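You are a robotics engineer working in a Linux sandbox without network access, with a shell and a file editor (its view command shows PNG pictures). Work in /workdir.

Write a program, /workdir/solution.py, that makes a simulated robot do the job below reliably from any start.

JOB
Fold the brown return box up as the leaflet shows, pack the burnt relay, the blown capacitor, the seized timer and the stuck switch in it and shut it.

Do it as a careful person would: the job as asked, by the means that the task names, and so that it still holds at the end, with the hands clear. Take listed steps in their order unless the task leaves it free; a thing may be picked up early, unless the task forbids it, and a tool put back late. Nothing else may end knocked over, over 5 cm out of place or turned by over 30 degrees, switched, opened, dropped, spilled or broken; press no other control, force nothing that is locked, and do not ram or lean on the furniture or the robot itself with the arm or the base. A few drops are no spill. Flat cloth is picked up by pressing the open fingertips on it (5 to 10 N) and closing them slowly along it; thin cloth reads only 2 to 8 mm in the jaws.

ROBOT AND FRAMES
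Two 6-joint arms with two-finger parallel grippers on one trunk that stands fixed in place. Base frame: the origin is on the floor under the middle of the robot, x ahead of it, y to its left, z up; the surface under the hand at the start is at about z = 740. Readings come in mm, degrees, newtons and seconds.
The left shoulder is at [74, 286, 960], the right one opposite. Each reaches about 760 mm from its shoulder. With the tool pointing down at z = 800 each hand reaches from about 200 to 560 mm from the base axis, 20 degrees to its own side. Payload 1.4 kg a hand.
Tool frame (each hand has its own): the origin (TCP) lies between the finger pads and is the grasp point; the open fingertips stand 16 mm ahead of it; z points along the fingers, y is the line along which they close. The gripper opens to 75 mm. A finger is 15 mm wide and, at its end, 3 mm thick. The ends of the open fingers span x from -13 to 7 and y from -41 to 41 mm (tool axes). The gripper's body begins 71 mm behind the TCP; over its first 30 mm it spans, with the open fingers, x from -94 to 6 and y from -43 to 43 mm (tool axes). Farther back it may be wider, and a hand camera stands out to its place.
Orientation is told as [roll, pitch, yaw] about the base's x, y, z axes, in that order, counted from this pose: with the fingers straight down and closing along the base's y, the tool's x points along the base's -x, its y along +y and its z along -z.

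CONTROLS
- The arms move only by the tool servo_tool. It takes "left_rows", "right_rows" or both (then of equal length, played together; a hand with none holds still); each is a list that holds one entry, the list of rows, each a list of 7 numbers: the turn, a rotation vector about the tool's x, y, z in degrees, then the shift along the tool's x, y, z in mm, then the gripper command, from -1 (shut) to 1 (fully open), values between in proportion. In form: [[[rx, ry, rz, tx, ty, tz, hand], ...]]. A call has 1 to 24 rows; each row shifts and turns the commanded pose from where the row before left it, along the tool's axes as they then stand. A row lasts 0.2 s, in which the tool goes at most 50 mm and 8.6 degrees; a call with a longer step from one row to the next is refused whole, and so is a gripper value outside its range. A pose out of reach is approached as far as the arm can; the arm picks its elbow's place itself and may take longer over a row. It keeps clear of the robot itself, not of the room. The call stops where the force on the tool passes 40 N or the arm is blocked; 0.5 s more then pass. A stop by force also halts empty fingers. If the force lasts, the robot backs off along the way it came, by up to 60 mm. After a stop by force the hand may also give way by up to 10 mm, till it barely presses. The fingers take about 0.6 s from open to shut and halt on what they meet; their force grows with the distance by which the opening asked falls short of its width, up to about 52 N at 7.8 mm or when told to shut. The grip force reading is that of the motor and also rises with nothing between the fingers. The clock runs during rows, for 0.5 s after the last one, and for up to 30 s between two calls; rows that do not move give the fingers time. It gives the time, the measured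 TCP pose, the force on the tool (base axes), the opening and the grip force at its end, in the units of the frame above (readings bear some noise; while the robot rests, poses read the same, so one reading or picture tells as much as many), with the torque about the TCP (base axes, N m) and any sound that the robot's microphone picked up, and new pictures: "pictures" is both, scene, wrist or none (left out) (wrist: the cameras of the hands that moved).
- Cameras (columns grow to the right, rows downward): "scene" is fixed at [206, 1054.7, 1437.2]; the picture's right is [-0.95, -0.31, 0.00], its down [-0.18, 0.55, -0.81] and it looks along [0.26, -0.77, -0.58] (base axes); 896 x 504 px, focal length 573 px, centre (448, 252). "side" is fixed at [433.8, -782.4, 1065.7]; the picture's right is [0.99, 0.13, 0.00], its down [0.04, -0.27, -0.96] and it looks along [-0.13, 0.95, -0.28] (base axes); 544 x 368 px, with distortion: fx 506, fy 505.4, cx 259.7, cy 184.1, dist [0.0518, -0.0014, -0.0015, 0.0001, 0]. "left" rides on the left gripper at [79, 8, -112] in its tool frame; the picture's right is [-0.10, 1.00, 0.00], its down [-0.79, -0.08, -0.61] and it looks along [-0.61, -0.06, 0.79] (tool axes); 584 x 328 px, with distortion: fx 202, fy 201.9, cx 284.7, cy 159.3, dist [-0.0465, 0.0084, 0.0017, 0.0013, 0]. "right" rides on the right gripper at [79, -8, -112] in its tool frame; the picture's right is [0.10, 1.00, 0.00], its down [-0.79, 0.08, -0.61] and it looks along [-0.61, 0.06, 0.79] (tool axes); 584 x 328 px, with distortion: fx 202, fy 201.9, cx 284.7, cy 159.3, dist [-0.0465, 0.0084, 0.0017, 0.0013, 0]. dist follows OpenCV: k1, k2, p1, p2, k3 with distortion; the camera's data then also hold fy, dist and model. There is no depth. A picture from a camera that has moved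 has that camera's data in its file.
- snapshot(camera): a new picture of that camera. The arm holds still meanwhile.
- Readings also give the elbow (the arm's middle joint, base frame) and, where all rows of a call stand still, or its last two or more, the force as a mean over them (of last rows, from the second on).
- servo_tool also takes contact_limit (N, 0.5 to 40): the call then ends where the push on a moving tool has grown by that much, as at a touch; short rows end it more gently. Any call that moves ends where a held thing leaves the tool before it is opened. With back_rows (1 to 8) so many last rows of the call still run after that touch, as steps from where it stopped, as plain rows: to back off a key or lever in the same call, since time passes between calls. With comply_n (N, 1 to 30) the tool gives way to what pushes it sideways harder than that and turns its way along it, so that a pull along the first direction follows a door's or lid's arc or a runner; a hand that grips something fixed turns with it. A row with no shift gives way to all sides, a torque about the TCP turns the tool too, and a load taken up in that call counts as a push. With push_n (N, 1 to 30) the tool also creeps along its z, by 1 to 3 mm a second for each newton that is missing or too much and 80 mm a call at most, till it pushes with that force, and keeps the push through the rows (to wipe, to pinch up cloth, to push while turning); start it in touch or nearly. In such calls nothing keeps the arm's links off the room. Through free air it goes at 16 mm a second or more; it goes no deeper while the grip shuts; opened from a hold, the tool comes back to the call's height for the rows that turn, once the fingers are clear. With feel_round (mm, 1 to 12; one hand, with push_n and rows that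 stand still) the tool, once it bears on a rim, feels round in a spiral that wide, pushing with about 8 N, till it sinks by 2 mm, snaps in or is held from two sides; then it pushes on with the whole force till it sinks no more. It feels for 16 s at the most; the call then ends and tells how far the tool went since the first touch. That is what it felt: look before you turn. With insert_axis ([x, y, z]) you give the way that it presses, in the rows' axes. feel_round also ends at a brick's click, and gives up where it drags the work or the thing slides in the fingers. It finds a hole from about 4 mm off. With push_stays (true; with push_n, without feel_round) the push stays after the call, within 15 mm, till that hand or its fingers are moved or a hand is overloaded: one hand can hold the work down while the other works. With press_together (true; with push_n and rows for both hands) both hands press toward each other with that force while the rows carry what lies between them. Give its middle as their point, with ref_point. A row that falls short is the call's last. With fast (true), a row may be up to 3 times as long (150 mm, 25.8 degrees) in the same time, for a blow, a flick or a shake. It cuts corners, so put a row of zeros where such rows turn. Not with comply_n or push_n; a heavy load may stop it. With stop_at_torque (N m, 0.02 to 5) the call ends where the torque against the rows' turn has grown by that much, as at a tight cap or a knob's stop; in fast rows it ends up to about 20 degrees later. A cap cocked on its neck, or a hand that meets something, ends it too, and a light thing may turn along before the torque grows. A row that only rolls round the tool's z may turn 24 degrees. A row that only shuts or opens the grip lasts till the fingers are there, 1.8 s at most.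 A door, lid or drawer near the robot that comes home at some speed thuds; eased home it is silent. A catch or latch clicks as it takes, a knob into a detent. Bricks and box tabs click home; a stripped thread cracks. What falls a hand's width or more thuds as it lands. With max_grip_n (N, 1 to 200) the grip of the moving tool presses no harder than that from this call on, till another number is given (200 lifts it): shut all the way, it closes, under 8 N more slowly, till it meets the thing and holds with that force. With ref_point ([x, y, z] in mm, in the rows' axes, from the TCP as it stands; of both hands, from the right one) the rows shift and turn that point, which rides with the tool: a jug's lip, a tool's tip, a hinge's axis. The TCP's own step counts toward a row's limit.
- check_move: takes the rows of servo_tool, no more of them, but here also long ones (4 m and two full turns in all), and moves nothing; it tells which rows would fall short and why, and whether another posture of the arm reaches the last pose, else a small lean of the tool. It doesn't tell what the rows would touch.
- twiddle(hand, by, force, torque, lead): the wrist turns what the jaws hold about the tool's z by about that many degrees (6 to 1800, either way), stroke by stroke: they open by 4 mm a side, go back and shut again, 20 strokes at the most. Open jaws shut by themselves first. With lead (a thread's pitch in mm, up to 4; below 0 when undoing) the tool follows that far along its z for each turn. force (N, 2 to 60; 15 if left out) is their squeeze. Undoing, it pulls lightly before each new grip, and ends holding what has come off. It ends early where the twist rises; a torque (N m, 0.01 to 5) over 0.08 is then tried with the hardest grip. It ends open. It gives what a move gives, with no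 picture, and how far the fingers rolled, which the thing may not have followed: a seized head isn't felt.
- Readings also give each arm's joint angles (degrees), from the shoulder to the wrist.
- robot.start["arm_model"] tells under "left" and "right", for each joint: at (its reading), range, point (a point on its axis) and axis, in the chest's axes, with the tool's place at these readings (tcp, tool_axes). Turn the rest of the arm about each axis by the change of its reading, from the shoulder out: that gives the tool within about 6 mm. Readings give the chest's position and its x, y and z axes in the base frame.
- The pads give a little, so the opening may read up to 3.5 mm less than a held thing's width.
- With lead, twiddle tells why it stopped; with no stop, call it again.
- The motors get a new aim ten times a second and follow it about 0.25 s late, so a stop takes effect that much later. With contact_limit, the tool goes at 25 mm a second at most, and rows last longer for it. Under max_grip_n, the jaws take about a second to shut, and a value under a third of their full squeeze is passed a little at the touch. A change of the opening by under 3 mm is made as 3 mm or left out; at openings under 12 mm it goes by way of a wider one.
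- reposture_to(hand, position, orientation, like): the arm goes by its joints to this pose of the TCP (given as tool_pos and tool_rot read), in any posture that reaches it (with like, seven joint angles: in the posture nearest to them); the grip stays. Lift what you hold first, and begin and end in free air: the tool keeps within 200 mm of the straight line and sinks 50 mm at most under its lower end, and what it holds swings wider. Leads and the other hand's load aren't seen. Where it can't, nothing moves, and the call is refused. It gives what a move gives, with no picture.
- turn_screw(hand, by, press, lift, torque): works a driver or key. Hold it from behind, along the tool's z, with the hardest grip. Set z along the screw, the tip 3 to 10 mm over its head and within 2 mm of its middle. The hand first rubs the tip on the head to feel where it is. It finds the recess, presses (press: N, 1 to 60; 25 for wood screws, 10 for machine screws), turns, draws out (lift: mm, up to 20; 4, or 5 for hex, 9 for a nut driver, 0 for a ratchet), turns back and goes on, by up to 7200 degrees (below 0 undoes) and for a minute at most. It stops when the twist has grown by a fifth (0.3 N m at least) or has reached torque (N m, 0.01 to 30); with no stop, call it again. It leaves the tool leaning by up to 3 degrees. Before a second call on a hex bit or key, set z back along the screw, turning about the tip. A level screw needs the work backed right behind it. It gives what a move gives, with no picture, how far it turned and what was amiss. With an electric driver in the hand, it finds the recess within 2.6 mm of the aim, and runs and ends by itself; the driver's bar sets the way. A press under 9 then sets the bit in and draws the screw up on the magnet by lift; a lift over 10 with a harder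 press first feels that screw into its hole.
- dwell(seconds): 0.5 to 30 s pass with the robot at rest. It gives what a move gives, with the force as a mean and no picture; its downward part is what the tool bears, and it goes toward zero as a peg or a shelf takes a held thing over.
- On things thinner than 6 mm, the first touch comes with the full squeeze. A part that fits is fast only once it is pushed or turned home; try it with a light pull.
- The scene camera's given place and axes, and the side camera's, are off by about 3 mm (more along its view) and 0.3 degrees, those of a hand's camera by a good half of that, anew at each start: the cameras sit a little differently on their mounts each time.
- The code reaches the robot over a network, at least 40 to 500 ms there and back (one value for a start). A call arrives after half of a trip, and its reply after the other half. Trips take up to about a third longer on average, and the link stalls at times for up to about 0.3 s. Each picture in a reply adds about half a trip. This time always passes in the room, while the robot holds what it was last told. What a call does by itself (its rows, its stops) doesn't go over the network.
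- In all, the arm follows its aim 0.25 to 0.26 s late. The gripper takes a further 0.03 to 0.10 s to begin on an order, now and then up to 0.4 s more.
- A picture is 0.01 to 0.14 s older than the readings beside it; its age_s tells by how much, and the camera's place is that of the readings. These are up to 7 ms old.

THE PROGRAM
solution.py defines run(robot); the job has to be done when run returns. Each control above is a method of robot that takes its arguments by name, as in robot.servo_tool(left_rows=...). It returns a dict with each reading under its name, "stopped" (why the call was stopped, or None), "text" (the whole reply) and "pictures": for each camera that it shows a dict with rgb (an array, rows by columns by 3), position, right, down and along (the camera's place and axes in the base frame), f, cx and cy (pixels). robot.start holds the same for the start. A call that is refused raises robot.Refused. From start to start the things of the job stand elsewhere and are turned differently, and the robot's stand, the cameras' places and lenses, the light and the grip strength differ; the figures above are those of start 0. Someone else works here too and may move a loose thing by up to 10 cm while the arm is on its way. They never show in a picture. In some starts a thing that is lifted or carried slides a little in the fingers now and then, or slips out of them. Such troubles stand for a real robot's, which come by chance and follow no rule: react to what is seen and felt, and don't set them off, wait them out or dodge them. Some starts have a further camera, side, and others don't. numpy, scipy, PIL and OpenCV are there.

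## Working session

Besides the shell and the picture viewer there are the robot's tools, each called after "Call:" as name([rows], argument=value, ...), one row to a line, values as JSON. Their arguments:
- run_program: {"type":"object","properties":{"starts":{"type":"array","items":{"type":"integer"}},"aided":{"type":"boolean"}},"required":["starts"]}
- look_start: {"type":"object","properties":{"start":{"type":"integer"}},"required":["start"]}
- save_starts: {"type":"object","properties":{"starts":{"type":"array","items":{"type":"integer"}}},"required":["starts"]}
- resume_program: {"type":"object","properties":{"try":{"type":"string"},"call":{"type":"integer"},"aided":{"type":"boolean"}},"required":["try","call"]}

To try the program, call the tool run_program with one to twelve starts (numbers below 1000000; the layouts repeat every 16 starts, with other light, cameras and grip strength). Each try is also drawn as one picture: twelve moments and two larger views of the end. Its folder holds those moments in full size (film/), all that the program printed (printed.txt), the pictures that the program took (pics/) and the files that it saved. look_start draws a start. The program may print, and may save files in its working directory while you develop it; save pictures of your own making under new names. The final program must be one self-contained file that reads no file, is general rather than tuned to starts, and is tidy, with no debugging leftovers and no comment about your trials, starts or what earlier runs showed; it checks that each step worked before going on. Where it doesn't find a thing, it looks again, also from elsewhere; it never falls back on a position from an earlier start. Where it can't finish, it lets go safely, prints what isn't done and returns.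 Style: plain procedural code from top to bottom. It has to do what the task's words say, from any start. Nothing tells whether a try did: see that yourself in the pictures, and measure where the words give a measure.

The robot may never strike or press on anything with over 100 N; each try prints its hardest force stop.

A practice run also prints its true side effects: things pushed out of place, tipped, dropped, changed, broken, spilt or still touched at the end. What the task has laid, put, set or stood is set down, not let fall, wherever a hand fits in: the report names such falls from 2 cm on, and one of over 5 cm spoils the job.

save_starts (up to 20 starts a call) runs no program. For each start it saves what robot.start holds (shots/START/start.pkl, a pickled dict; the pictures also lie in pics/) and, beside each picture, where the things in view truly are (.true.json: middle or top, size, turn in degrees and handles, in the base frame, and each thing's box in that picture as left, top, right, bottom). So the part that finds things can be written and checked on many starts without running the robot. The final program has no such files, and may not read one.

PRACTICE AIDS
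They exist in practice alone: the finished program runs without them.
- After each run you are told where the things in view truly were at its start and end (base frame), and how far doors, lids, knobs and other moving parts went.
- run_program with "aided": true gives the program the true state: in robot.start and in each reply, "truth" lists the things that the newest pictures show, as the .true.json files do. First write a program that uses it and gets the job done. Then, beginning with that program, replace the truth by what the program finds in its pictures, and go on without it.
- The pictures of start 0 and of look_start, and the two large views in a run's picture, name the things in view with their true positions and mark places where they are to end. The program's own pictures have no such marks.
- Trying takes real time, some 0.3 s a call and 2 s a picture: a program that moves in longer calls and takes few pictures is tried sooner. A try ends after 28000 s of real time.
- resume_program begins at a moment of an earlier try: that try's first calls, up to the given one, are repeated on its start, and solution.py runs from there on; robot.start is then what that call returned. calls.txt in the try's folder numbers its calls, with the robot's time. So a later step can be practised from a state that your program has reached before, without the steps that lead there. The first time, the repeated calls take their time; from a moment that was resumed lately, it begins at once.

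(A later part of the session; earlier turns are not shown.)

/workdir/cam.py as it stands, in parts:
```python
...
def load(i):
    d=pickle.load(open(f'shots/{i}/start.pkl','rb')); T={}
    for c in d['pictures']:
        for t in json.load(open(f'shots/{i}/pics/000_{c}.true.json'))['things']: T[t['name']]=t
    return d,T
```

```bash
cd /workdir; ls; ls src runs | head -80; wc -l src/*.py; cat src/dev.py
```

```text
cam.py
gview.py
kin.py
mont.py
pics
runs
shots
solution.py
src
start0
v
runs:
002_start0
003_start4
004_start4
005_start4
006_start4
007_start4
008_start4
009_start4
010_start4
011_start8
012_start8
013_start8
014_start8
015_start8
016_start8
017_start8
018_start8
019_start8
020_start8
021_start8
022_start8
023_start8
024_start8
025_start8
026_start8
027_start8
028_start8
029_start8
030_start8
031_start8
032_start8
033_start8
034_start8
035_start8

src:
dev.py
e1.py
e2.py
e3.py
e4.py
e5.py
e6.py
e7.py
e8.py
e9.py
fold.py
  155 src/dev.py
   39 src/e1.py
   23 src/e2.py
   19 src/e3.py
   15 src/e4.py
   11 src/e5.py
   15 src/e6.py
   14 src/e7.py
   11 src/e8.py
    7 src/e9.py
  161 src/fold.py
  470 total
import numpy as np, pickle, time, cv2
from scipy.spatial.transform import Rotation as Rot
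np.set_printoptions(precision=1,suppress=True,linewidth=200)
R0=np.diag([-1.,1,-1]); UP=np.array([0,0,1.])
H=('left','right')
class S: pass
LOG=[]
def pose(r,h): return np.array(r[h+'_tool_pos'],float), Rot.from_euler('xyz',r[h+'_tool_rot'],degrees=True).as_matrix()@R0
def unit(v): v=np.asarray(v,float); return v/np.linalg.norm(v)
def rot(ax,deg): return Rot.from_rotvec(unit(ax)*np.radians(deg)).as_matrix()
def ori(yaw=0,lean=0,toward=(1,0,0)):
    """fingers down, turned by yaw; then the tips swing toward 'toward' by lean"""
    R=rot(UP,yaw)@R0
    return rot(np.cross(toward,UP),lean)@R if lean else R
TIP=np.array([0,0,16.])
def init(robot):
    S.robot=robot; S.r=robot.start; S.cmd={h:pose(S.r,h) for h in H}
    S.grip={h:(S.r[h+'_opening']/37.5-1) for h in H}; S.T={}
    for h in H:
        if S.grip[h]<-0.9: S.grip[h]=-1
        S.grip[h]=float(np.clip(S.grip[h],-1,1))
    take(S.r)
def take(r):
    if 'left_tool_pos' in r: S.r=r
    for t in r.get('truth',[]) or []: S.T[t['name'].replace('brown return box ','')]=t
def rows_for(h,path,ref,step,turn):
    p,R=S.cmd[h]; g=S.grip[h]; out=[]
    for w in path:
        q,Q=np.asarray(w[0],float),(R if len(w)<2 or w[1] is None else w[1]); g1=g if len(w)<3 or w[2] is None else w[2]
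        a=p+R@ref; rv=Rot.from_matrix(R.T@Q).as_rotvec()
        d,t=np.linalg.norm(q-a),np.degrees(np.linalg.norm(rv))
        n=max(w[3] if len(w)>3 else int(np.ceil(max(d/step,t/turn))),int(max((d+np.linalg.norm(ref)*np.radians(t))/48,t/8.4))+1)
        for k in range(1,n+1):
            Rk=R@Rot.from_rotvec(rv*k/n).as_matrix(); out.append((a+(q-a)*k/n-Rk@ref,Rk,g+(g1-g)*k/n))
        p,R,g=out[-1]
    return out
def move(left=None,right=None,step=25,turn=6,lref=TIP,rref=TIP,pictures=None,sync=False,**kw):
    P={h:rows_for(h,w,np.asarray(ref,float),step,turn) for h,w,ref in (('left',left,lref),('right',right,rref)) if w}
    n=max(len(v) for v in P.values())
    for h in P: P[h]+= [P[h][-1]]*(n-len(P[h]))
    for i in range(0,n,24):
        a={}
        for h in P:
            p,R=S.cmd[h]; rows=[]
            for q,Q,g in P[h][i:i+24]:
                rows.append([*np.degrees(Rot.from_matrix(R.T@Q).as_rotvec()).tolist(),*(R.T@(q-p)).tolist(),float(np.clip(g,-1,1))]); p,R=q,Q
            S.cmd[h]=(p,R); S.grip[h]=g; a[h+'_rows']=[rows]
        if pictures and i+24>=n: a['pictures']=pictures
        r=S.robot.servo_tool(**a,**kw); take(r)
        extra=[l for l in r['text'].split('\n') if not l.startswith(('left_','right_','time_s','chest','left joints','right joints'))]
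        extra+=[l for l in r['text'].split('\n') if l not in extra and any(w in l for w in ('click','sound','heard','thud'))]
        if extra: print('   !',r['time_s'],extra)
        for h in P:
            if r['stopped'] or h+' hand out of reach' in r['text']: S.cmd[h]=pose(r,h)
        if r['stopped']: break
    return r
def tip(h,ref=TIP): p,R=pose(S.r,h); return p+R@ref
def ctip(h,ref=TIP): p,R=S.cmd[h]; return p+R@ref
def snap(c='scene'):
    r=S.robot.snapshot(camera=c); take(r); return r
SH={'right front ear':'RFe','left front ear':'LFe','right back ear':'RBe','left back ear':'LBe','right side':'RS','left side':'LS','front wall':'FW','wall top':'WT','inner wall':'IW','back wall':'BW','lid':'LID','left lid wing':'LW','right lid wing':'RW','lid flap':'FL'}
def show(tag,r=None):
    r=r or S.r
    T={t['name'].replace('brown return box ',''):t for t in r.get('truth',[]) or []}
    s=' '.join(f"{v}={T[k]['now']:.0f}" for k,v in SH.items() if k in T and abs(T[k]['now'])>0.5)
    b=T.get('brown return box')
    if b: s+=' box %s %.0f t%s'%([int(x) for x in b['centre']],b['yaw'],b['tilt'])
    print(f"{S.robot._n if hasattr(S.robot,'_n') else ''} {tag} t={S.r['time_s']}",*[f"{h[0].upper()}{tip(h)} e{tip(h)-ctip(h)} F{np.array(S.r[h+'_force'])} o{S.r[h+'_opening']:.0f}" for h in H],'|',s)
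def frame():
    b=S.T['brown return box']; a=np.radians(b['yaw'])
    S.o=np.array([b['centre'][0],b['centre'][1],740.]); S.yaw=b['yaw']+90
    S.U=np.array([np.cos(a),np.sin(a),0]); S.V=np.array([-np.sin(a),np.cos(a),0])
def B(u,v,z=0): return S.o+u*S.U+v*S.V+z*UP
STIFF=np.array([80,80,80,10,10,10.])
LIM=np.array([[-148,173],[-88,118],[2,175],[-88,88],[2,178],[-118,118.]])
Q0=np.array([0,0,90,90,90,0.])
def fk(h,q):
    s=1 if h=='right' else -1
    pt=np.array([[60,-300*s,919],[80,-300*s,960],[80,-300*s,960+264],[325,-300*s,960+264+60],[365,-300*s,1284-74],[325,-300*s,1284-109.3]],float)
    ax=np.array([[0,0,s],[0,1,0],[0,1,0],[0,1,0],[-s,0,0],[0,0,-s]],float)
    Q=Rot.from_rotvec(ax*np.radians(q-Q0)[:,None]).as_matrix(); R=np.eye(3); t=np.zeros(3); P=[]; A=[]
    for k in range(6):
        P.append(R@pt[k]+t); A.append(R@ax[k]); t=t+R@(pt[k]-Q[k]@pt[k]); R=R@Q[k]
    return R@np.array([325-44.2,-300*s,1284-240.3])+t,R@R0,np.array(P),np.array(A)
def joints(h): return np.array(S.r[h+'_joint angles'])[[0,1,3,4,5,6]]
def ik(h,p,R,q=None):
    q=np.array(joints(h) if q is None else q,float)
    for _ in range(60):
        a,Q,P,A=fk(h,q); e=np.r_[p-a,200*Rot.from_matrix(R@Q.T).as_rotvec()]
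        if np.linalg.norm(e)<0.02: break
        J=np.vstack([np.cross(A,a-P).T,200*A.T]); d=np.degrees(np.linalg.solve(J.T@J+50*np.eye(6),J.T@e))
        q=np.clip(q+d*min(1,20/np.abs(d).max()),LIM[:,0],LIM[:,1])
    return q,np.linalg.norm(e)
def push(h,at,R,F,ref=TIP,g=None):
    """waypoint whose command makes the point ref, resting at 'at', press with F"""
    q,_=ik(h,at-R@ref,R); p,Q,P,A=fk(h,q)
    p,Q,_,_=fk(h,q+np.degrees(np.cross(A,at-P)@np.asarray(F,float)/1000/STIFF))
    return (p+Q@ref,Q,g)

def ang(*names):
    T={SH.get(t['name'][17:]):t for t in S.r.get('truth',[]) or []}
    return ' '.join('%s=%.0f'%(n,T[n]['now']) for n in SH.values() if n in T and (n in names or abs(T[n]['now'])>1.5))
def sh(t,h='right',ref=TIP):
    d=tip(h,ref)-S.o; e=tip(h,ref)-ctip(h,ref); M=np.array([S.U,S.V,UP])
    b=[x for x in S.r.get('truth',[]) or [] if x['name']=='brown return box']
    print(S.robot._n,t,h[0],M@d,'e',M@e,'F',M@np.array(S.r[h+'_force']),'o%.0f'%S.r[h+'_opening'],ang(),*(['box',M@(b[0]['centre']-S.o),b[0]['yaw']+90-S.yaw,b[0]['tilt']] if b else []))
def cs(a): return np.cos(np.radians(a)),np.sin(np.radians(a))

def yaw_of(R): return np.degrees(np.arctan2(-R[1,0],-R[0,0]))
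def solve(h,p,R,ref=TIP):
    """joint angles for a pose, seeded from the plain posture that faces it"""
    s=1 if h=='right' else -1
    az=np.degrees(np.arctan2(p[1]+300*s,p[0]-60))
    best=None
    for j6 in (0,80,-80):
        q,e=ik(h,p-R@ref,R,[az*s,20,90,70,90,j6])
        if best is None or e<best[1]-0.05: best=(q,e)
        if e<0.1: break
    return best
def route(h,p,R,g=None,ref=TIP,clear=850):
    """waypoints up, over by the joints, and down to p"""
    p0,Q0_=S.cmd[h]; a=p0+Q0_@ref; p=np.asarray(p,float)
    a1=a+UP*max(0,clear-a[2]); b1=p+UP*max(0,clear-p[2])
    qa,ea=ik(h,a1-Q0_@ref,Q0_); qb,eb=solve(h,b1,R,ref)
    if eb>1: print('   route: out of reach',h,b1,eb)
    out=[(a1,Q0_)] if a1[2]>a[2]+1 else []
    n=int(np.abs(qb-qa).max()/12)+1
    for k in range(1,n):
        t,Q,_,_=fk(h,qa+(qb-qa)*k/n); t=t+Q@ref; t[2]=max(t[2],min(a1[2],b1[2])); out.append((t,Q,None))
    out.append((b1,R,g))
    if b1[2]>p[2]+1: out.append((p,R,g))
    return out
def go(left=None,right=None,clear=850,pictures=None,lref=TIP,rref=TIP):
    a={h:route(h,*(list(w)+[None])[:3],ref=ref,clear=clear) for h,w,ref in (('left',left,lref),('right',right,rref)) if w}
    return move(**a,step=30,turn=8,pictures=pictures,lref=lref,rref=rref)
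def mv(h,path,ref=TIP,**kw): return move(**{h:path,h[0]+'ref':ref},**kw)
def settle(h,p,ref=TIP,n=2,tol=1.0):
    for _ in range(n):
        e=np.asarray(p)-tip(h,ref)
        if np.linalg.norm(e)<tol: break
        mv(h,[(ctip(h,ref)+e,)],ref)
def jaw(mm): return mm/37.5-1
HOME={'left':np.array([300,330,950.]),'right':np.array([300,-330,950.])}
NAMES=('burnt relay','blown capacitor','seized timer','stuck switch')
def gap(h,side,opening): return np.array([0,side*opening/2,16.])
SAFE=LIM+np.array([[6,-6],[6,-6],[44,-8],[5,-5],[6,-6],[6,-6]])
def reaches(h,p,R,ref=TIP):
    q,e=solve(h,np.asarray(p,float),R,ref)
    return e<0.5 and np.all(q>SAFE[:,0]) and np.all(q<SAFE[:,1])
def pitched(h,R,axis,points,ref=TIP):
    """R, swung about axis as little as lets the arm reach all the points"""
    for a in (0,8,-8,16,-16,24,-24,32,-32,40,-40):
        Q=rot(axis,a)@R
        if all(reaches(h,p,Q,ref) for p in points): print('   pitched',h,a); return Q
    print('   NO REACH',h,points); return R
```

```bash
cd /workdir; cat src/fold.py; cat src/e9.py
```

```text
def other(h): return 'left' if h=='right' else 'right'
class Hinge:
    """crease through the point c; 'out' points along the flat panel, 'up' is where it folds to"""
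    def __init__(s,c,out,up=UP): s.c,s.out,s.up=np.asarray(c,float),unit(out),unit(up)
    def rad(s,a): return s.out*cs(a)[0]+s.up*cs(a)[1]
    def tan(s,a): return s.rad(a+90)
    def at(s,a,r): return s.c+r*s.rad(a)
    def polar(s,p): d=p-s.c; return np.degrees(np.arctan2(d@s.up,d@s.out)),np.hypot(d@s.up,d@s.out)
def across(h,p,d,lean=0,toward=None):
    """fingers down and closing along d"""
    az=np.degrees(np.arctan2(p[1]+(300 if h=='right' else -300),p[0]-60))
    y=(np.degrees(np.arctan2(d[1],d[0]))-90-az+90)%180-90+az
    return ori(y,lean,-d if toward is None else toward)
def hold(h,p,toward,F=24,lean=28,side=(0,0,0)):
    R=pitched(h,across(h,p,toward,lean,toward),toward,[p+80*UP,p+30*np.asarray(toward)-30*UP])
    return (p+25*UP,R,-1),[(p,),push(h,p,R,-F*UP+np.asarray(side,float))]
def lift(h,K,L,N=11,T=3.8,top=50,lean=7,name=''):
    R=across(h,K.at(0,L),K.out,lean); ref=gap(h,np.sign(R[:,1]@K.out),75); p=K.at(0,L+10)
    go(**{h:(p+20*UP,R,1),h[0]+'ref':ref},clear=800)
    mv(h,[(p,),push(h,p,R,-3*UP,ref)],ref,step=8); z0=tip(h,ref)[2]; dz=(z0-K.c[2])*UP
    mv(h,[push(h,K.at(0,L+2)+dz,R,-3*K.out-2*UP,ref),push(h,K.at(0,L+2)+dz,R,-N*K.out-2*UP,ref)],ref,step=8,pictures='wrist'); sh('engaged z0=%.1f'%z0,h,ref)
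    r=(tip(h,ref)-K.c)@K.out
    path=[push(h,K.at(a,r)+dz,R,-N*np.interp(a,[0,30,50],[1,1,0.7])*K.rad(a)+T*np.interp(a,[0,8,50],[0.3,1,1.4])*K.tan(a),ref) for a in (0,4,8,14,20,30,40,50) if a<=top]
    mv(h,path,ref,step=8,pictures='wrist'); sh('lifted',h,ref); a,r=K.polar(tip(h,ref)-dz); print('   polar',a,r)
    mv(h,[push(h,K.at(b,L+1)+dz,R,-3*K.rad(b),ref) for b in (a,a*0.6)]+[(K.at(a*0.6,L+20)+dz,R),(K.at(a*0.6,L+20)+30*UP,R,-1)],ref,step=12,pictures='wrist'); sh('rest',h,ref)
    return r>L-5 and a>20
def overfold(h,K,L,M=0.3,a0=15,lean=30):
    R=across(h,K.at(0,L),K.out,lean); dn=K.rad(180+90-lean+14)
    def pt(a): return K.at(a,L+3)+12*dn if a<90-lean+14 else K.at(a+5,L-11)
    def F(a): return M*1000/(L-4)*np.interp(a,[10,90,180],[0.5,0.9,1.3])*K.tan(a)-np.interp(a,[0,30,70],[5,5,0])*K.rad(a)
    p=pt(a0); p[2]=max(p[2],743)
    go(**{h:(p+15*K.out+20*UP,R,-1)},clear=790); mv(h,[(p+15*K.out,),(p,)],step=6)
    mv(h,[push(h,pt(a),R,F(a)) for a in range(a0+5,91,10)],step=8,pictures='wrist'); sh('fold90',h); print('   polar',K.polar(tip(h)))
    mv(h,[push(h,pt(a),R,F(a)) for a in range(100,141,10)],step=8,pictures='wrist'); sh('fold140',h); print('   polar',K.polar(tip(h)))
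    mv(h,[push(h,pt(a),R,F(a)) for a in range(150,171,10)],step=8,pictures='wrist'); sh('fold170',h); print('   polar',K.polar(tip(h)))
    mv(h,[push(h,pt(170),R,-20*UP)],step=6,pictures='both'); sh('press',h)
    mv(h,[(K.at(a,L-8),R) for a in (160,140,120,100,80)]+[(K.at(70,L+30),)],step=10,pictures='wrist'); sh('free',h)
def ear(h,s,f,end=185):
    K=Hinge(B(s*91.5,f*78.3,27),f*S.V,-s*S.U); R=ori(S.yaw,10 if f<0 else 5,S.V)
    go(**{h:(K.at(-70,42),R,-1)},clear=815)
    def w(a): return push(h,K.at(min(a,170)-12,42),R,np.interp(a,[-40,0,90,170,200],[0,1.2,2,3,6])*K.tan(min(a,170)))
    mv(h,[w(a) for a in range(-50,91,20)],step=10,pictures='wrist'); sh('ear90',h); print('   polar',K.polar(tip(h)))
    mv(h,[w(a) for a in (110,130,150,170,end)],step=10,pictures='wrist'); sh('ear170',h); print('   polar',K.polar(tip(h)))
    mv(h,[(K.at(a,42),R) for a in (140,120,100,80,60)]+[(K.at(60,42)+50*UP,)],step=12,pictures='wrist'); sh('free',h)
def carry(h,local,R,o,yaw,via=None):
    """grip a wall at the box point 'local' and slide the box to o, yaw"""
    p=B(*local); go(**{h:(p+35*UP,R,jaw(40))},clear=830); mv(h,[(p,)],step=12); settle(h,p,n=1)
    mv(h,[(ctip(h),None,-1,1)],max_grip_n=20); print('grip',S.r[h+'_opening'],S.r[h+'_finger_force'])
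    d=p-S.o; path=[]
    for k in np.linspace(0,1,9)[1:]:
        Q=rot(UP,(yaw-S.yaw)*max(0,(k-0.25)/0.75)); path.append((S.o+(o-S.o)*min(1,k*2)+Q@d+UP,Q@R))
    mv(h,path,step=12,turn=4); settle(h,path[-1][0],n=1)
    mv(h,[(ctip(h),None,jaw(30),1),(ctip(h)+50*UP,)],pictures='scene')
def ear(h,s,f,a0=-25,end=165,r=38):
    K=Hinge(B(s*91.5,f*78.3,30),f*S.V,-s*S.U)
    mid=across(h,K.at(80,r),K.tan(80)); ax=np.cross(K.out,K.up)
    def R(a): return rot(ax,a-80)@mid
    b=a0
    while solve(h,K.at(a0,r),R(b))[1]>0.5 and b<40: b+=5
    print('start',b,'end',solve(h,K.at(end,r),R(end))[1])
    b+=3
    go(**{h:(K.at(a0,r)+35*UP,R(b),jaw(45))},clear=815); mv(h,[(K.at(a0,r),)],step=12)
    mv(h,[(K.at(b,r),None,-1,3)],max_grip_n=25,pictures='wrist'); sh('grip',h)
    def w(a): return push(h,K.at(a,r),R(a),1.0*K.tan(a))
    mv(h,[w(a) for a in range(b+10,91,15)],step=10,turn=7,pictures='wrist'); sh('ear90',h); print('   polar',K.polar(tip(h)))
    mv(h,[w(a) for a in (105,120,135,150,end)],step=10,turn=7,pictures='wrist'); sh('ear170',h); print('   polar',K.polar(tip(h)))
    mv(h,[(K.at(a,r),R(a)) for a in (140,120,100,85)]+[(K.at(85,r),None,jaw(25),1),(K.at(85,r)+45*UP,)],step=12,turn=8,pictures='wrist'); sh('free',h)
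def roll(h,u=0):
    K=Hinge(B(u,-81.7,1.5),-S.V); T=Hinge(B(u,-80,52),-S.V)
    R=across(h,K.c,K.out,30); dn=K.rad(180+74)
    def pt(a): return K.at(a,106)+12*dn if a<45 else K.at(a,np.interp(a,[45,70],[94,86]))
    mv(h,[push(h,pt(a),R,np.interp(a,[10,90],[1.6,3.3])*K.tan(a)-np.interp(a,[0,30,60],[2,2,0])*K.rad(a)) for a in range(20,91,10)],step=10,pictures='wrist'); sh('up',h)
    def w(a,F): return push(h,T.at(a,38),across(h,K.c,K.out,np.interp(a,[100,170],[30,0])),F*T.tan(a))
    mv(h,[w(105,5),w(120,6),w(135,7)],step=8,pictures='wrist'); sh('135',h)
    mv(h,[w(150,7),w(165,7),w(178,7)],step=8,pictures='both'); sh('180',h)
    R=across(h,K.c,K.out); 
    def c(v,z,op,F): return push(h,B(u,-81.7+v,z),R,F,g=jaw(op))
    mv(h,[c(19,55,46,-7*UP)+(4,)],pictures='wrist'); sh('open',h)
    mv(h,[c(17,40,42,-7*UP)],step=4,pictures='wrist'); sh('down',h)
    mv(h,[c(14,30,32,-6*UP)],step=3,pictures='wrist',max_grip_n=200); sh('down',h)
    mv(h,[c(9,22,22,-5*UP)],step=3,pictures='wrist'); sh('down',h)
    mv(h,[c(5,18,12,-4*UP)],step=3,pictures='wrist'); sh('down',h); print(S.r[h+'_finger_force'])
    mv(h,[c(3,18,5,-4*UP)+(4,)],pictures='wrist'); sh('pinch',h); print(S.r[h+'_finger_force'])
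    mv(h,[c(3,20,30,0*UP)+(4,)],pictures='wrist'); sh('let go',h)
    mv(h,[c(3,20,70,0*UP)+(4,),c(3,90,70,0*UP)],pictures='both'); sh('let go',h)
def roll(h,u=0):
    K=Hinge(B(u,-81.7,1.5),-S.V)
    R=across(h,K.c,K.out,50); dn=K.rad(180+54)
    def pt(a): return K.at(a,106)+12*dn if a<45 else K.at(a,np.interp(a,[45,70],[94,86]))
    mv(h,[push(h,pt(a),R,1.8*K.tan(a)-np.interp(a,[0,30,60],[2,2,0])*K.rad(a)) for a in range(20,71,10)],step=10,pictures='wrist'); sh('up',h)
    def c(v,z,op,tilt,fv,fz):
        """outer fingertip at v, z from the crease"""
        Q=across(h,K.c,K.out,tilt); p=B(u,-81.7+v,z)+op/2*(S.V*cs(tilt)[0]+UP*cs(tilt)[1])
        return push(h,p,Q,fv*S.V+fz*UP,g=jaw(op))
    mv(h,[c(-60,40,56,50,1.5,0)+(4,),c(-36,44,56,50,2,0)],step=8,pictures='wrist'); sh('open',h)
    mv(h,[c(-18,42,56,50,3,-1),c(-3,36,56,50,4,-2)],step=8,pictures='wrist'); sh('backed',h)
    mv(h,[c(-3,36,50,25,4,-4)],step=8,pictures='wrist'); sh('turn',h)
    mv(h,[c(-3,35,44,0,3,-5)],step=8,pictures='wrist'); sh('level',h)
    mv(h,[c(-3,28,44,0,1,-12)],step=4,pictures='wrist',max_grip_n=200); sh('down',h)
    mv(h,[c(-3,20,39,0,0,-15)],step=4,pictures='wrist'); sh('down',h); print(S.r[h+'_finger_force'])
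    mv(h,[c(-3,14,31,0,0,-15)],step=4,pictures='wrist'); sh('down',h); print(S.r[h+'_finger_force'])
    mv(h,[c(-3,12,26,0,0,-8)+(3,)],pictures='wrist'); sh('down',h); print(S.r[h+'_finger_force'])
    for op in (22,18,14,9,3):
        mv(h,[c(-3,12,op,0,0,0)+(3,)],pictures='wrist'); sh('pinch',h); print(S.r[h+'_finger_force'])
    mv(h,[c(-12,20,30,0,0,0)+(4,)],pictures='wrist'); sh('let go',h)
    mv(h,[c(-30,20,66,0,0,0)+(4,),c(-30,90,66,0,0,0)],pictures='both'); sh('let go',h)
def lift(h,K,L,N=12,T=3.8,top=40,lean=7):
    R=across(h,K.at(0,L),K.out,lean); ref=gap(h,np.sign(R[:,1]@K.out),75); p=K.at(0,L+12)
    go(**{h:(p+20*UP,R,1),h[0]+'ref':ref},clear=790)
    mv(h,[(p,),push(h,p,R,-3*UP,ref)],ref,step=8); z0=tip(h,ref)[2]; dz=(z0-K.c[2])*UP
    mv(h,[push(h,K.at(0,L+2)+dz,R,-3*K.out-2*UP,ref),push(h,K.at(0,L+2)+dz,R,-N*K.out-2*UP,ref)],ref,step=8); sh('engaged z0=%.1f'%z0,h,ref)
    r=(tip(h,ref)-K.c)@K.out
    path=[push(h,K.at(a,r)+dz,R,-N*K.rad(a)+T*np.interp(a,[0,8,50],[0.5,1,1.4])*K.tan(a),ref)+(1,) for a in (0,10,20,30,40) if a<=top]
    mv(h,path,ref,pictures='wrist'); sh('lifted',h,ref); a,r1=K.polar(tip(h,ref)-dz); print('   polar',a,r1,r)
    mv(h,[push(h,K.at(b,L+1)+dz,R,-3*K.rad(b),ref) for b in (min(a,45),min(a,45)*0.6)]+[(K.at(min(a,45)*0.6,L+20)+dz,R),(K.at(min(a,45)*0.6,L+20)+30*UP,R)],ref,step=12,pictures='wrist'); sh('rest',h,ref)
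    return r1>r-6 and a>25 and a<60
def overfold(h,K,L,peak=150,M=0.3,a0=15,lean=30):
    R=pitched(h,across(h,K.at(0,L),K.out,lean),K.out,[K.at(0,L)+60*UP,K.at(150,L+20)]); dn=K.rad(180+90-lean+14)
    def pt(a): return K.at(a,L+3)+12*dn if a<90-lean+14 else K.at(a+5,L-11)
    def F(a): return M*1000/(L-4)*np.interp(a,[10,90,180],[0.5,0.9,1.3])*K.tan(a)-np.interp(a,[0,30,70],[5,5,0])*K.rad(a)
    p=pt(a0); p[2]=max(p[2],743)
    go(**{h:(p+15*K.out+20*UP,R,-1)},clear=790); mv(h,[(p+15*K.out,),(p,)],step=6)
    mv(h,[push(h,pt(a),R,F(a)) for a in [*range(a0+5,peak-4,10),peak]],step=8,pictures='wrist'); sh('peak',h); print('   polar',K.polar(tip(h)))
    mv(h,[(K.at(a,L-8),R) for a in range(peak-10,int(peak*0.45),-20)]+[(K.at(peak*0.45,L+30),)],step=10,pictures='wrist'); sh('free',h)
def lift(h,K,L,N=15,lean=7,n=1):
    R=across(h,K.at(0,L),K.out,lean); ref=gap(h,np.sign(R[:,1]@K.out),75); p=K.at(0,L+12)
    R=pitched(h,R,K.out,[p+50*UP,p-50*K.out],ref)
    go(**{h:(p+20*UP,R,1),h[0]+'ref':ref},clear=790)
    mv(h,[(p,),push(h,p,R,-3*UP,ref)],ref,step=8); z0=tip(h,ref)[2]; dz=(z0-K.c[2])*UP
    mv(h,[push(h,K.at(0,L+2)+dz,R,-3*K.out-2*UP,ref),push(h,K.at(0,L+2)+dz,R,-N*K.out-2*UP,ref)],ref,step=8); sh('engaged z0=%.1f'%z0,h,ref)
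    r=(tip(h,ref)-K.c)@K.out
    path=[push(h,K.at(a,r)+dz,R,-k*N*K.out+z*UP,ref)+(n,) for a,k,z in ((5,1,2),(15,1,2),(25,0.9,1),(35,0.7,0),(45,0.5,0))]
    mv(h,path,ref,pictures='wrist'); sh('lifted',h,ref); a,r1=K.polar(tip(h,ref)-dz); print('   polar',a,r1,r)
    b=min(a,60)
    mv(h,[push(h,K.at(c,L+1)+dz,R,-3*K.rad(c),ref) for c in (b,b*0.6)]+[(K.at(b*0.6,L+20)+dz,R),(K.at(b*0.6,L+20)+30*UP,R)],ref,step=12,pictures='wrist'); sh('rest',h,ref)
    return r1>r-6 and a>25
def lift(h,K,L,N=12,lean=5,down=16):
    R=across(h,K.at(0,L),K.out,lean); ref=gap(h,np.sign(R[:,1]@K.out),75); p=K.at(0,L+12)
    go(**{h:(p+20*UP,R,1),h[0]+'ref':ref},clear=790)
    mv(h,[(p,),push(h,p,R,-3*UP,ref)],ref,step=8); z0=tip(h,ref)[2]; dz=(z0-K.c[2])*UP; e=K.at(0,L+2)+dz
    mv(h,[push(h,e,R,-3*K.out-2*UP,ref),push(h,e,R,-N*K.out-2*UP,ref),push(h,e,R,-N*K.out-down*UP,ref),push(h,e,R,-N*K.out-3*UP,ref)],ref,step=10); sh('engaged z0=%.1f'%z0,h,ref)
    r=(tip(h,ref)-K.c)@K.out
    path=[push(h,K.at(a,r)+dz,R,-k*N*K.out+z*UP,ref)+(1,) for a,k,z in ((8,1,3),(20,1,2),(30,0.8,1),(40,0.6,0))]
    mv(h,path,ref,pictures='wrist'); sh('lifted',h,ref); a,r1=K.polar(tip(h,ref)-dz); print('   polar',a,r1,r)
    b=min(a,60)
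    mv(h,[push(h,K.at(c,L+1)+dz,R,-3*K.rad(c),ref) for c in (b,b*0.6)]+[(K.at(b*0.6,L+20)+dz,R),(K.at(b*0.6,L+20)+30*UP,R)],ref,step=12,pictures='wrist'); sh('rest',h,ref)
    return r1>r-6 and 22<a<90
def unhold(o,w): mv(o,[(w[0]-15*UP,w[1]),(w[0]+60*UP,w[1])])
def tilt(h,K,L,N=6,lean=16,top=38,op=70,pics=None):
    R=across(h,K.at(0,L),K.out,lean); ref=gap(h,np.sign(R[:,1]@K.out),op); p=K.at(0,L+12)
    go(**{h:(p+20*UP,R,jaw(op)),h[0]+'ref':ref},clear=790)
    mv(h,[(p,),push(h,p,R,-3*UP,ref)],ref,step=8); z0=tip(h,ref)[2]; dz=(z0-K.c[2])*UP; e=K.at(0,L)+dz
    mv(h,[push(h,e,R,-3*K.out-4*UP,ref),push(h,e,R,-N*K.out-4*UP,ref)],ref,step=10); sh('engaged z0=%.1f'%z0,h,ref)
    r=(tip(h,ref)-K.c)@K.out
    def w(a): return push(h,K.at(a,r)+dz,R,-N*K.rad(a)+1.0*K.tan(a),ref)
    for A in ((0,3,6,10),(15,20,25),(30,34,top)):
        mv(h,[w(a) for a in A],ref,step=12,pictures=pics); sh('lifted',h,ref); a,r1=K.polar(tip(h,ref)-dz); print('   polar %.1f %.1f %.1f'%(a,r1,r))
        if r1<r-15: break
    b=A[-1]
    mv(h,[push(h,K.at(c,r)+dz,R,-0.6*N*K.rad(c),ref) for c in np.linspace(b,3,6)]+[(K.at(2,L+20)+dz,R),(K.at(2,L+20)+30*UP,R)],ref,step=15,pictures=pics); sh('rest',h,ref)
    return r1>r-15
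def run(robot):
    init(robot); snap(); frame()
    for h,s in (('right',1),('left',-1)):
        o=other(h); K=Hinge(B(-s*91.5,40,1.5),s*S.U)
        w,path=hold(o,B(-s*118,40,3),s*S.U,F=20,lean=35,side=3*s*S.U); go(**{o:w},clear=820); mv(o,path,step=10); sh('hold',o)
        tilt(h,K,232,pics='both')
        unhold(o,w); snap(); sh('done',o); frame()
```

View /workdir/start0/pics/000_scene.png

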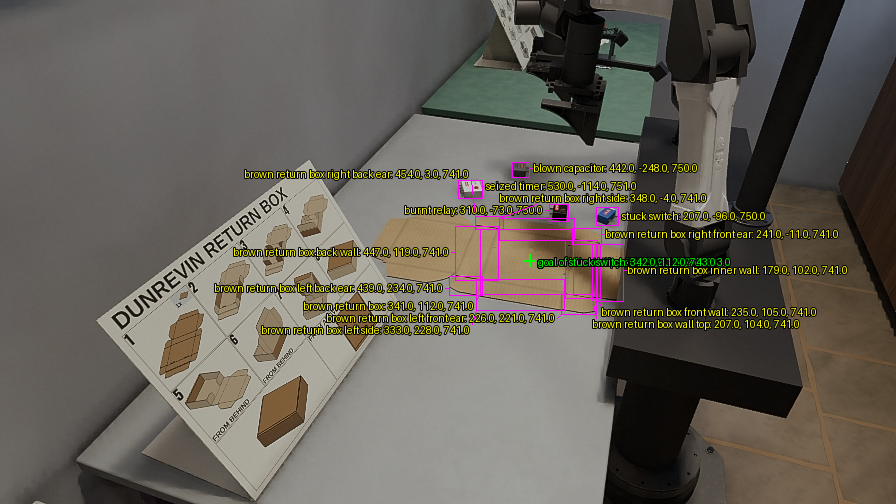

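```bash
cd /workdir; ls v | head -50; ls runs/032_start8 runs/032_start8/film; tail -5 runs/032_start8/calls.txt; cat src/e8.py; cat src/e7.py; cat src/e5.py; cat src/e4.py; python3 -c "
import json
t=json.load(open('shots/8/pics/000_scene.true.json'))
print(json.dumps(t)[:3000])"
```

```text
a.png
b.png
runs/032_start8:
calls.txt
film
film.png
pics
printed.txt
solution.py

runs/032_start8/film:
00_583s.png
01_586s.png
02_586s.png
03_586s.png
04_598s.png
05_630s.png
06_630s.png
07_660s.png
08_698s.png
09_717s.png
10_717s.png
11_717s.png
310 707.0 s servo_tool
311 711.2 s servo_tool
312 714.5 s servo_tool
313 716.8 s servo_tool
314 716.9 s snapshot
def run(robot):
    init(robot); snap(); frame()
    carry('right',(91.5,20,28),across('right',B(91.5,20,28),S.U),np.array([300,0,740.]),0); frame(); print(S.o,S.yaw)
    go(right=((330,-250,850),ori(0),-1))
    for h,s,N in (('right',1,12),('left',-1,12)):
        K=Hinge(B(s*86.7,188,1.5),s*S.U); o=other(h)
        w,path=hold(o,B(-s*40,165,3),s*S.U,side=4*s*S.U); go(**{o:w},clear=820); mv(o,path,step=10); sh('hold',o)
        for k in range(3):
            if lift(h,K,42.3,N): break
        overfold(h,K,42.3,105)
        unhold(o,w); snap(); sh('done',o); frame()
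def fine(t):
    T={SH.get(x['name'][17:]):x.get('now') for x in S.r.get('truth',[])}
    b=[x for x in S.r.get('truth',[]) if x['name']=='brown return box']
    print(S.robot._n,t,[T.get(k) for k in ('FW','WT','IW')],S.r['right_opening'],S.r['right_finger_force'],'z%.1f'%(tip('right')[2]-740),S.r['right_force'],[(x['centre'],x['tilt']) for x in b])
def run(robot):
    init(robot); snap(); frame(); h='right'
    print([t for t in S.r['truth'] if 'inner' in t['name'] or 'top' in t['name']])
    R=across(h,S.o,S.U); p=B(0,-76,54)
    go(right=(p+15*UP,R,jaw(40)),clear=830); settle(h,p+15*UP); e=ctip(h)-tip(h); e[2]=0
    mv(h,[(p+e,)],step=6,pictures='wrist'); sh('touch')
    for F in (15,25,36):
        mv(h,[push(h,p+e,R,-F*UP)],step=4,pictures='wrist'); fine(F)
    mv(h,[(p,),(p+40*UP,)],pictures='both'); fine('free')
    R=across(h,S.o,S.V,35,-S.V); go(right=(B(0,-40,40),R,-1),pictures='wrist')
def run(robot):
    init(robot); snap(); frame()
    g=B(-91.5,40,26); Rg=across('left',g,S.U)
    K=Hinge(B(0,-81.7,1.5),-S.V); R=across('right',K.c,K.out,50)
    go(left=(g+35*UP,Rg,jaw(40)),right=(K.at(0,130)+15*UP,R,-1),clear=830); mv('left',[(g,)],step=12)
    mv('left',[(g,None,-1,1)],max_grip_n=25); mv('left',[(g+40*UP,)],step=10,pictures='both'); sh('raised','left')
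    mv('right',[(K.at(0,130)+3*UP,),(K.at(0,92)+3*UP,)],step=8,pictures='wrist'); sh('under')
    mv('left',[(g,)],step=10); mv('left',[(g,None,jaw(30),1),(g+50*UP,)],pictures='both'); sh('lowered'); frame()
    p=B(0,25,3); R=ori(S.yaw-90,30,-S.V); go(left=(p+25*UP,R,-1),clear=820); mv('left',[(p,),push('left',p,R,-20*UP-3*S.V)],step=10,pictures='both'); sh('held')
    roll('right')
    mv('left',[(p,),(p+70*UP,)],pictures='scene'); sh('done')
def run(robot):
    init(robot); snap(); frame(); R=ori(S.yaw)
    go(left=(B(-160,50,20),R,-1),right=(B(160,50,20),R,-1),clear=800)
    move(left=[(B(-160,50,-10),),(B(-160,50,-10),None,None,2),(B(-120,50,-10),)],right=[(B(160,50,-10),),(B(160,50,-10),None,None,2),(B(120,50,-10),)],step=8); sh('a','left'); sh('a')
    R=ori(0)
    move(left=[((430+50+12,110,730),R)],right=[((430+50+12,-130,730),R)],step=8); sh('a','left'); sh('a')
    move(left=[((480,160,745),),((400,200,850),)],right=[((480,-160,745),),((400,-200,850),)],step=15,pictures='scene'); sh('a','left'); sh('a')
    for h,s in (('right',1),('left',-1)):
        frame(); print(S.o,S.yaw)
        K=Hinge(B(s*91.5,-20,1.5),s*S.U); o=other(h)
        w,path=hold(o,B(-s*30,10,3),s*S.U,side=4*s*S.U); go(**{o:w},clear=820); mv(o,path,step=10)
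        for k in range(3):
            if lift(h,K,49): break
        overfold(h,K,49)
        mv(o,[(B(-s*30,10,10),),(B(-s*30,10,100),)],pictures='scene'); sh('done',o)
{"time_s": 0.0, "things": [{"name": "brown return box", "centre": [312.0, 97.0, 741.0], "size": [183.0, 163.0, 3.0], "yaw": -94.0, "tilt": 0, "foot_top_z": [740.0, 743.0], "box": [450, 230, 580, 314]}, {"name": "burnt relay", "centre": [457.0, -112.0, 750.0], "size": [40.0, 32.0, 21.0], "yaw": 40.0, "tilt": 0, "foot_top_z": [740.0, 761.0], "box": [487, 184, 508, 201]}, {"name": "brown return box inside", "top": [314.0, 97.0, 743.0], "size": [156.0, 126.0], "yaw": -94.0}, {"name": "blown capacitor", "centre": [372.0, -146.0, 750.0], "size": [50.0, 34.0, 21.0], "yaw": 150.0, "tilt": 0, "foot_top_z": [740.0, 761.0], "box": [528, 186, 554, 206]}, {"name": "seized timer", "centre": [378.0, -219.0, 751.0], "size": [54.0, 44.0, 22.0], "yaw": -89.0, "tilt": 0, "foot_top_z": [740.0, 761.0], "box": [537, 170, 568, 192]}, {"name": "stuck switch", "centre": [259.0, -134.0, 750.0], "size": [52.0, 26.0, 20.0], "yaw": 139.0, "tilt": 0, "foot_top_z": [740.0, 760.0], "box": [576, 202, 600, 222]}, {"name": "brown return box left side", "centre": [321.0, 213.0, 741.0], "moves": "turns", "axis": [1.0, -0.08, 0.0], "pivot": [319.0, 189.0, 741.0], "now": 0.0, "shut_open": [90.0, 0.0], "box": [435, 278, 530, 330]}, {"name": "brown return box back wall", "centre": [418.0, 89.0, 741.0], "moves": "turns", "axis": [-0.08, -1.0, 0.0], "pivot": [393.0, 91.0, 741.0], "now": -0.0, "shut_open": [90.0, 0.0], "box": [427, 222, 503, 278]}, {"name": "brown return box front wall", "centre": [206.0, 106.0, 741.0], "moves": "turns", "axis": [0.08, 1.0, 0.0], "pivot": [231.0, 104.0, 741.0], "now": -0.0, "shut_open": [90.0, 0.0], "box": [531,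 259, 589, 321]}, {"name": "brown return box right side", "centre": [303.0, -18.0, 741.0], "moves": "turns", "axis": [-1.0, 0.08, 0.0], "pivot": [305.0, 6.0, 741.0], "now": 0.0, "shut_open": [90.0, 0.0], "box": [505, 220, 589, 258]}, {"name": "brown return box wall top", "centre": [178.0, 108.0, 741.0], "moves": "turns", "axis": [0.08, 1.0, 0.0], "pivot": [182.0, 107.0, 741.0], "now": -0.0, "shut_open": [90.0, 0.0]}, {"name": "brown return box left back ear", "centre": [426.0, 205.0, 741.0], "handles": [[446.0, 194.0, 741.0]], "moves": "turns", "axis": [-0.08, -1.0, 0.0], "pivot": [399.0, 208.0, 741.0], "now": 0.0, "shut_open": [90.0, 0.0], "box": [413, 268, 450, 293]}, {"name": "brown return box left front ear", "centre": [214.0, 221.0, 741.0], "handles": [[190.0, 213.0, 741.0]], "moves": "turns", "axis": [0.08, 1.0, 0.0], "pivot": [243.0, 220.0, 741.0], "now": -0.0, "shut_open": [90.0, 0.0], "box": [516, 313, 548, 338]}, {"name": "brown return box inner wall", "centre": [151.0, 110.0, 741.0], "handles": [[135.0, 111.0, 741.0]], "moves": "turns", "axis": [0.08, 1.0, 0.0], "pivot": [175.0, 108.0, 741.0], "now": -0.0, "shut_open": [90.0, 0.0]}, {"name": "brown return box right back ear", "centre": [409.0, -26.0, 741.0], "handles": [[430.0, -24.0, 741.0]], "moves": "turns", "axis": [-0.08, -1.0, 0.0], "pivot": [381.0, -25.0, 741.0], "now": 0.0, "shut_
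```

```bash
cd /workdir; python3 -c "
import cv2,pickle,numpy as np
s=pickle.load(open('shots/8/start.pkl','rb'))
im=s['pictures']['scene']['rgb'][:,:,::-1]
a=cv2.resize(np.ascontiguousarray(im[140:504,60:420]),None,fx=2.5,fy=2.5,interpolation=cv2.INTER_CUBIC)
b=cv2.imread('runs/032_start8/film/11_717s.png'); print(b.shape)
b=cv2.resize(b,None,fx=a.shape[0]/b.shape[0]*0.6,fy=a.shape[0]/b.shape[0]*0.6)
c=np.zeros((a.shape[0],a.shape[1]+b.shape[1],3),np.uint8); c[:,:a.shape[1]]=a; c[:b.shape[0],a.shape[1]:]=b
cv2.imwrite('v/a.png',c)"; cat mont.py; cat cam.py
```

```text
(400, 640, 3)
import sys, cv2, numpy as np
def mont(files, out, cols, scale=1.0, labels=None):
    ims=[cv2.imread(f) if isinstance(f,str) else f for f in files]
    ims=[cv2.resize(i,None,fx=scale,fy=scale,interpolation=cv2.INTER_AREA if scale<1 else cv2.INTER_CUBIC) for i in ims]
    h=max(i.shape[0] for i in ims); w=max(i.shape[1] for i in ims)
    rows=(len(ims)+cols-1)//cols
    M=np.zeros((rows*h,cols*w,3),np.uint8)
    for k,i in enumerate(ims):
        r,c=divmod(k,cols); M[r*h:r*h+i.shape[0],c*w:c*w+i.shape[1]]=i
        t=labels[k] if labels else (files[k].split('/')[-1] if isinstance(files[k],str) else str(k))
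        cv2.putText(M,str(t),(c*w+4,r*h+16),cv2.FONT_HERSHEY_SIMPLEX,0.5,(0,255,255),1,cv2.LINE_AA)
    cv2.imwrite(out,M)
if __name__=='__main__':
    mont(sys.argv[4:],sys.argv[1],int(sys.argv[2]),float(sys.argv[3]))
import numpy as np, cv2, json, pickle
def project(c,P):
    P=np.asarray(P,float)-np.asarray(c['position'])
    z=P@np.asarray(c['along']); x=P@np.asarray(c['right'])/z; y=P@np.asarray(c['down'])/z
    if 'dist' in c and c['dist'] is not None:
        k1,k2,p1,p2,k3=c['dist']; r2=x*x+y*y; g=1+k1*r2+k2*r2*r2+k3*r2**3
        x,y=x*g+2*p1*x*y+p2*(r2+2*x*x), y*g+p1*(r2+2*y*y)+2*p2*x*y
    u=c['f']*x+c['cx']; v=c.get('fy',c['f'])*y+c['cy']
    return np.stack([np.where(z>1,u,-1e4),np.where(z>1,v,-1e4)],-1)
def plan(c,o,ex,ey,xr,yr,s=1.0,img=None):
    xs=np.arange(xr[0],xr[1],s); ys=np.arange(yr[1],yr[0],-s)
    X,Y=np.meshgrid(xs,ys)
    P=np.asarray(o,float)+X[...,None]*np.asarray(ex)+Y[...,None]*np.asarray(ey)
    uv=project(c,P).astype(np.float32)
    return cv2.remap(c['rgb'] if img is None else img,uv[...,0]-0.5,uv[...,1]-0.5,cv2.INTER_CUBIC)
def load(i):
    d=pickle.load(open(f'shots/{i}/start.pkl','rb')); T={}
    for c in d['pictures']:
        for t in json.load(open(f'shots/{i}/pics/000_{c}.true.json'))['things']: T[t['name']]=t
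    return d,T
```

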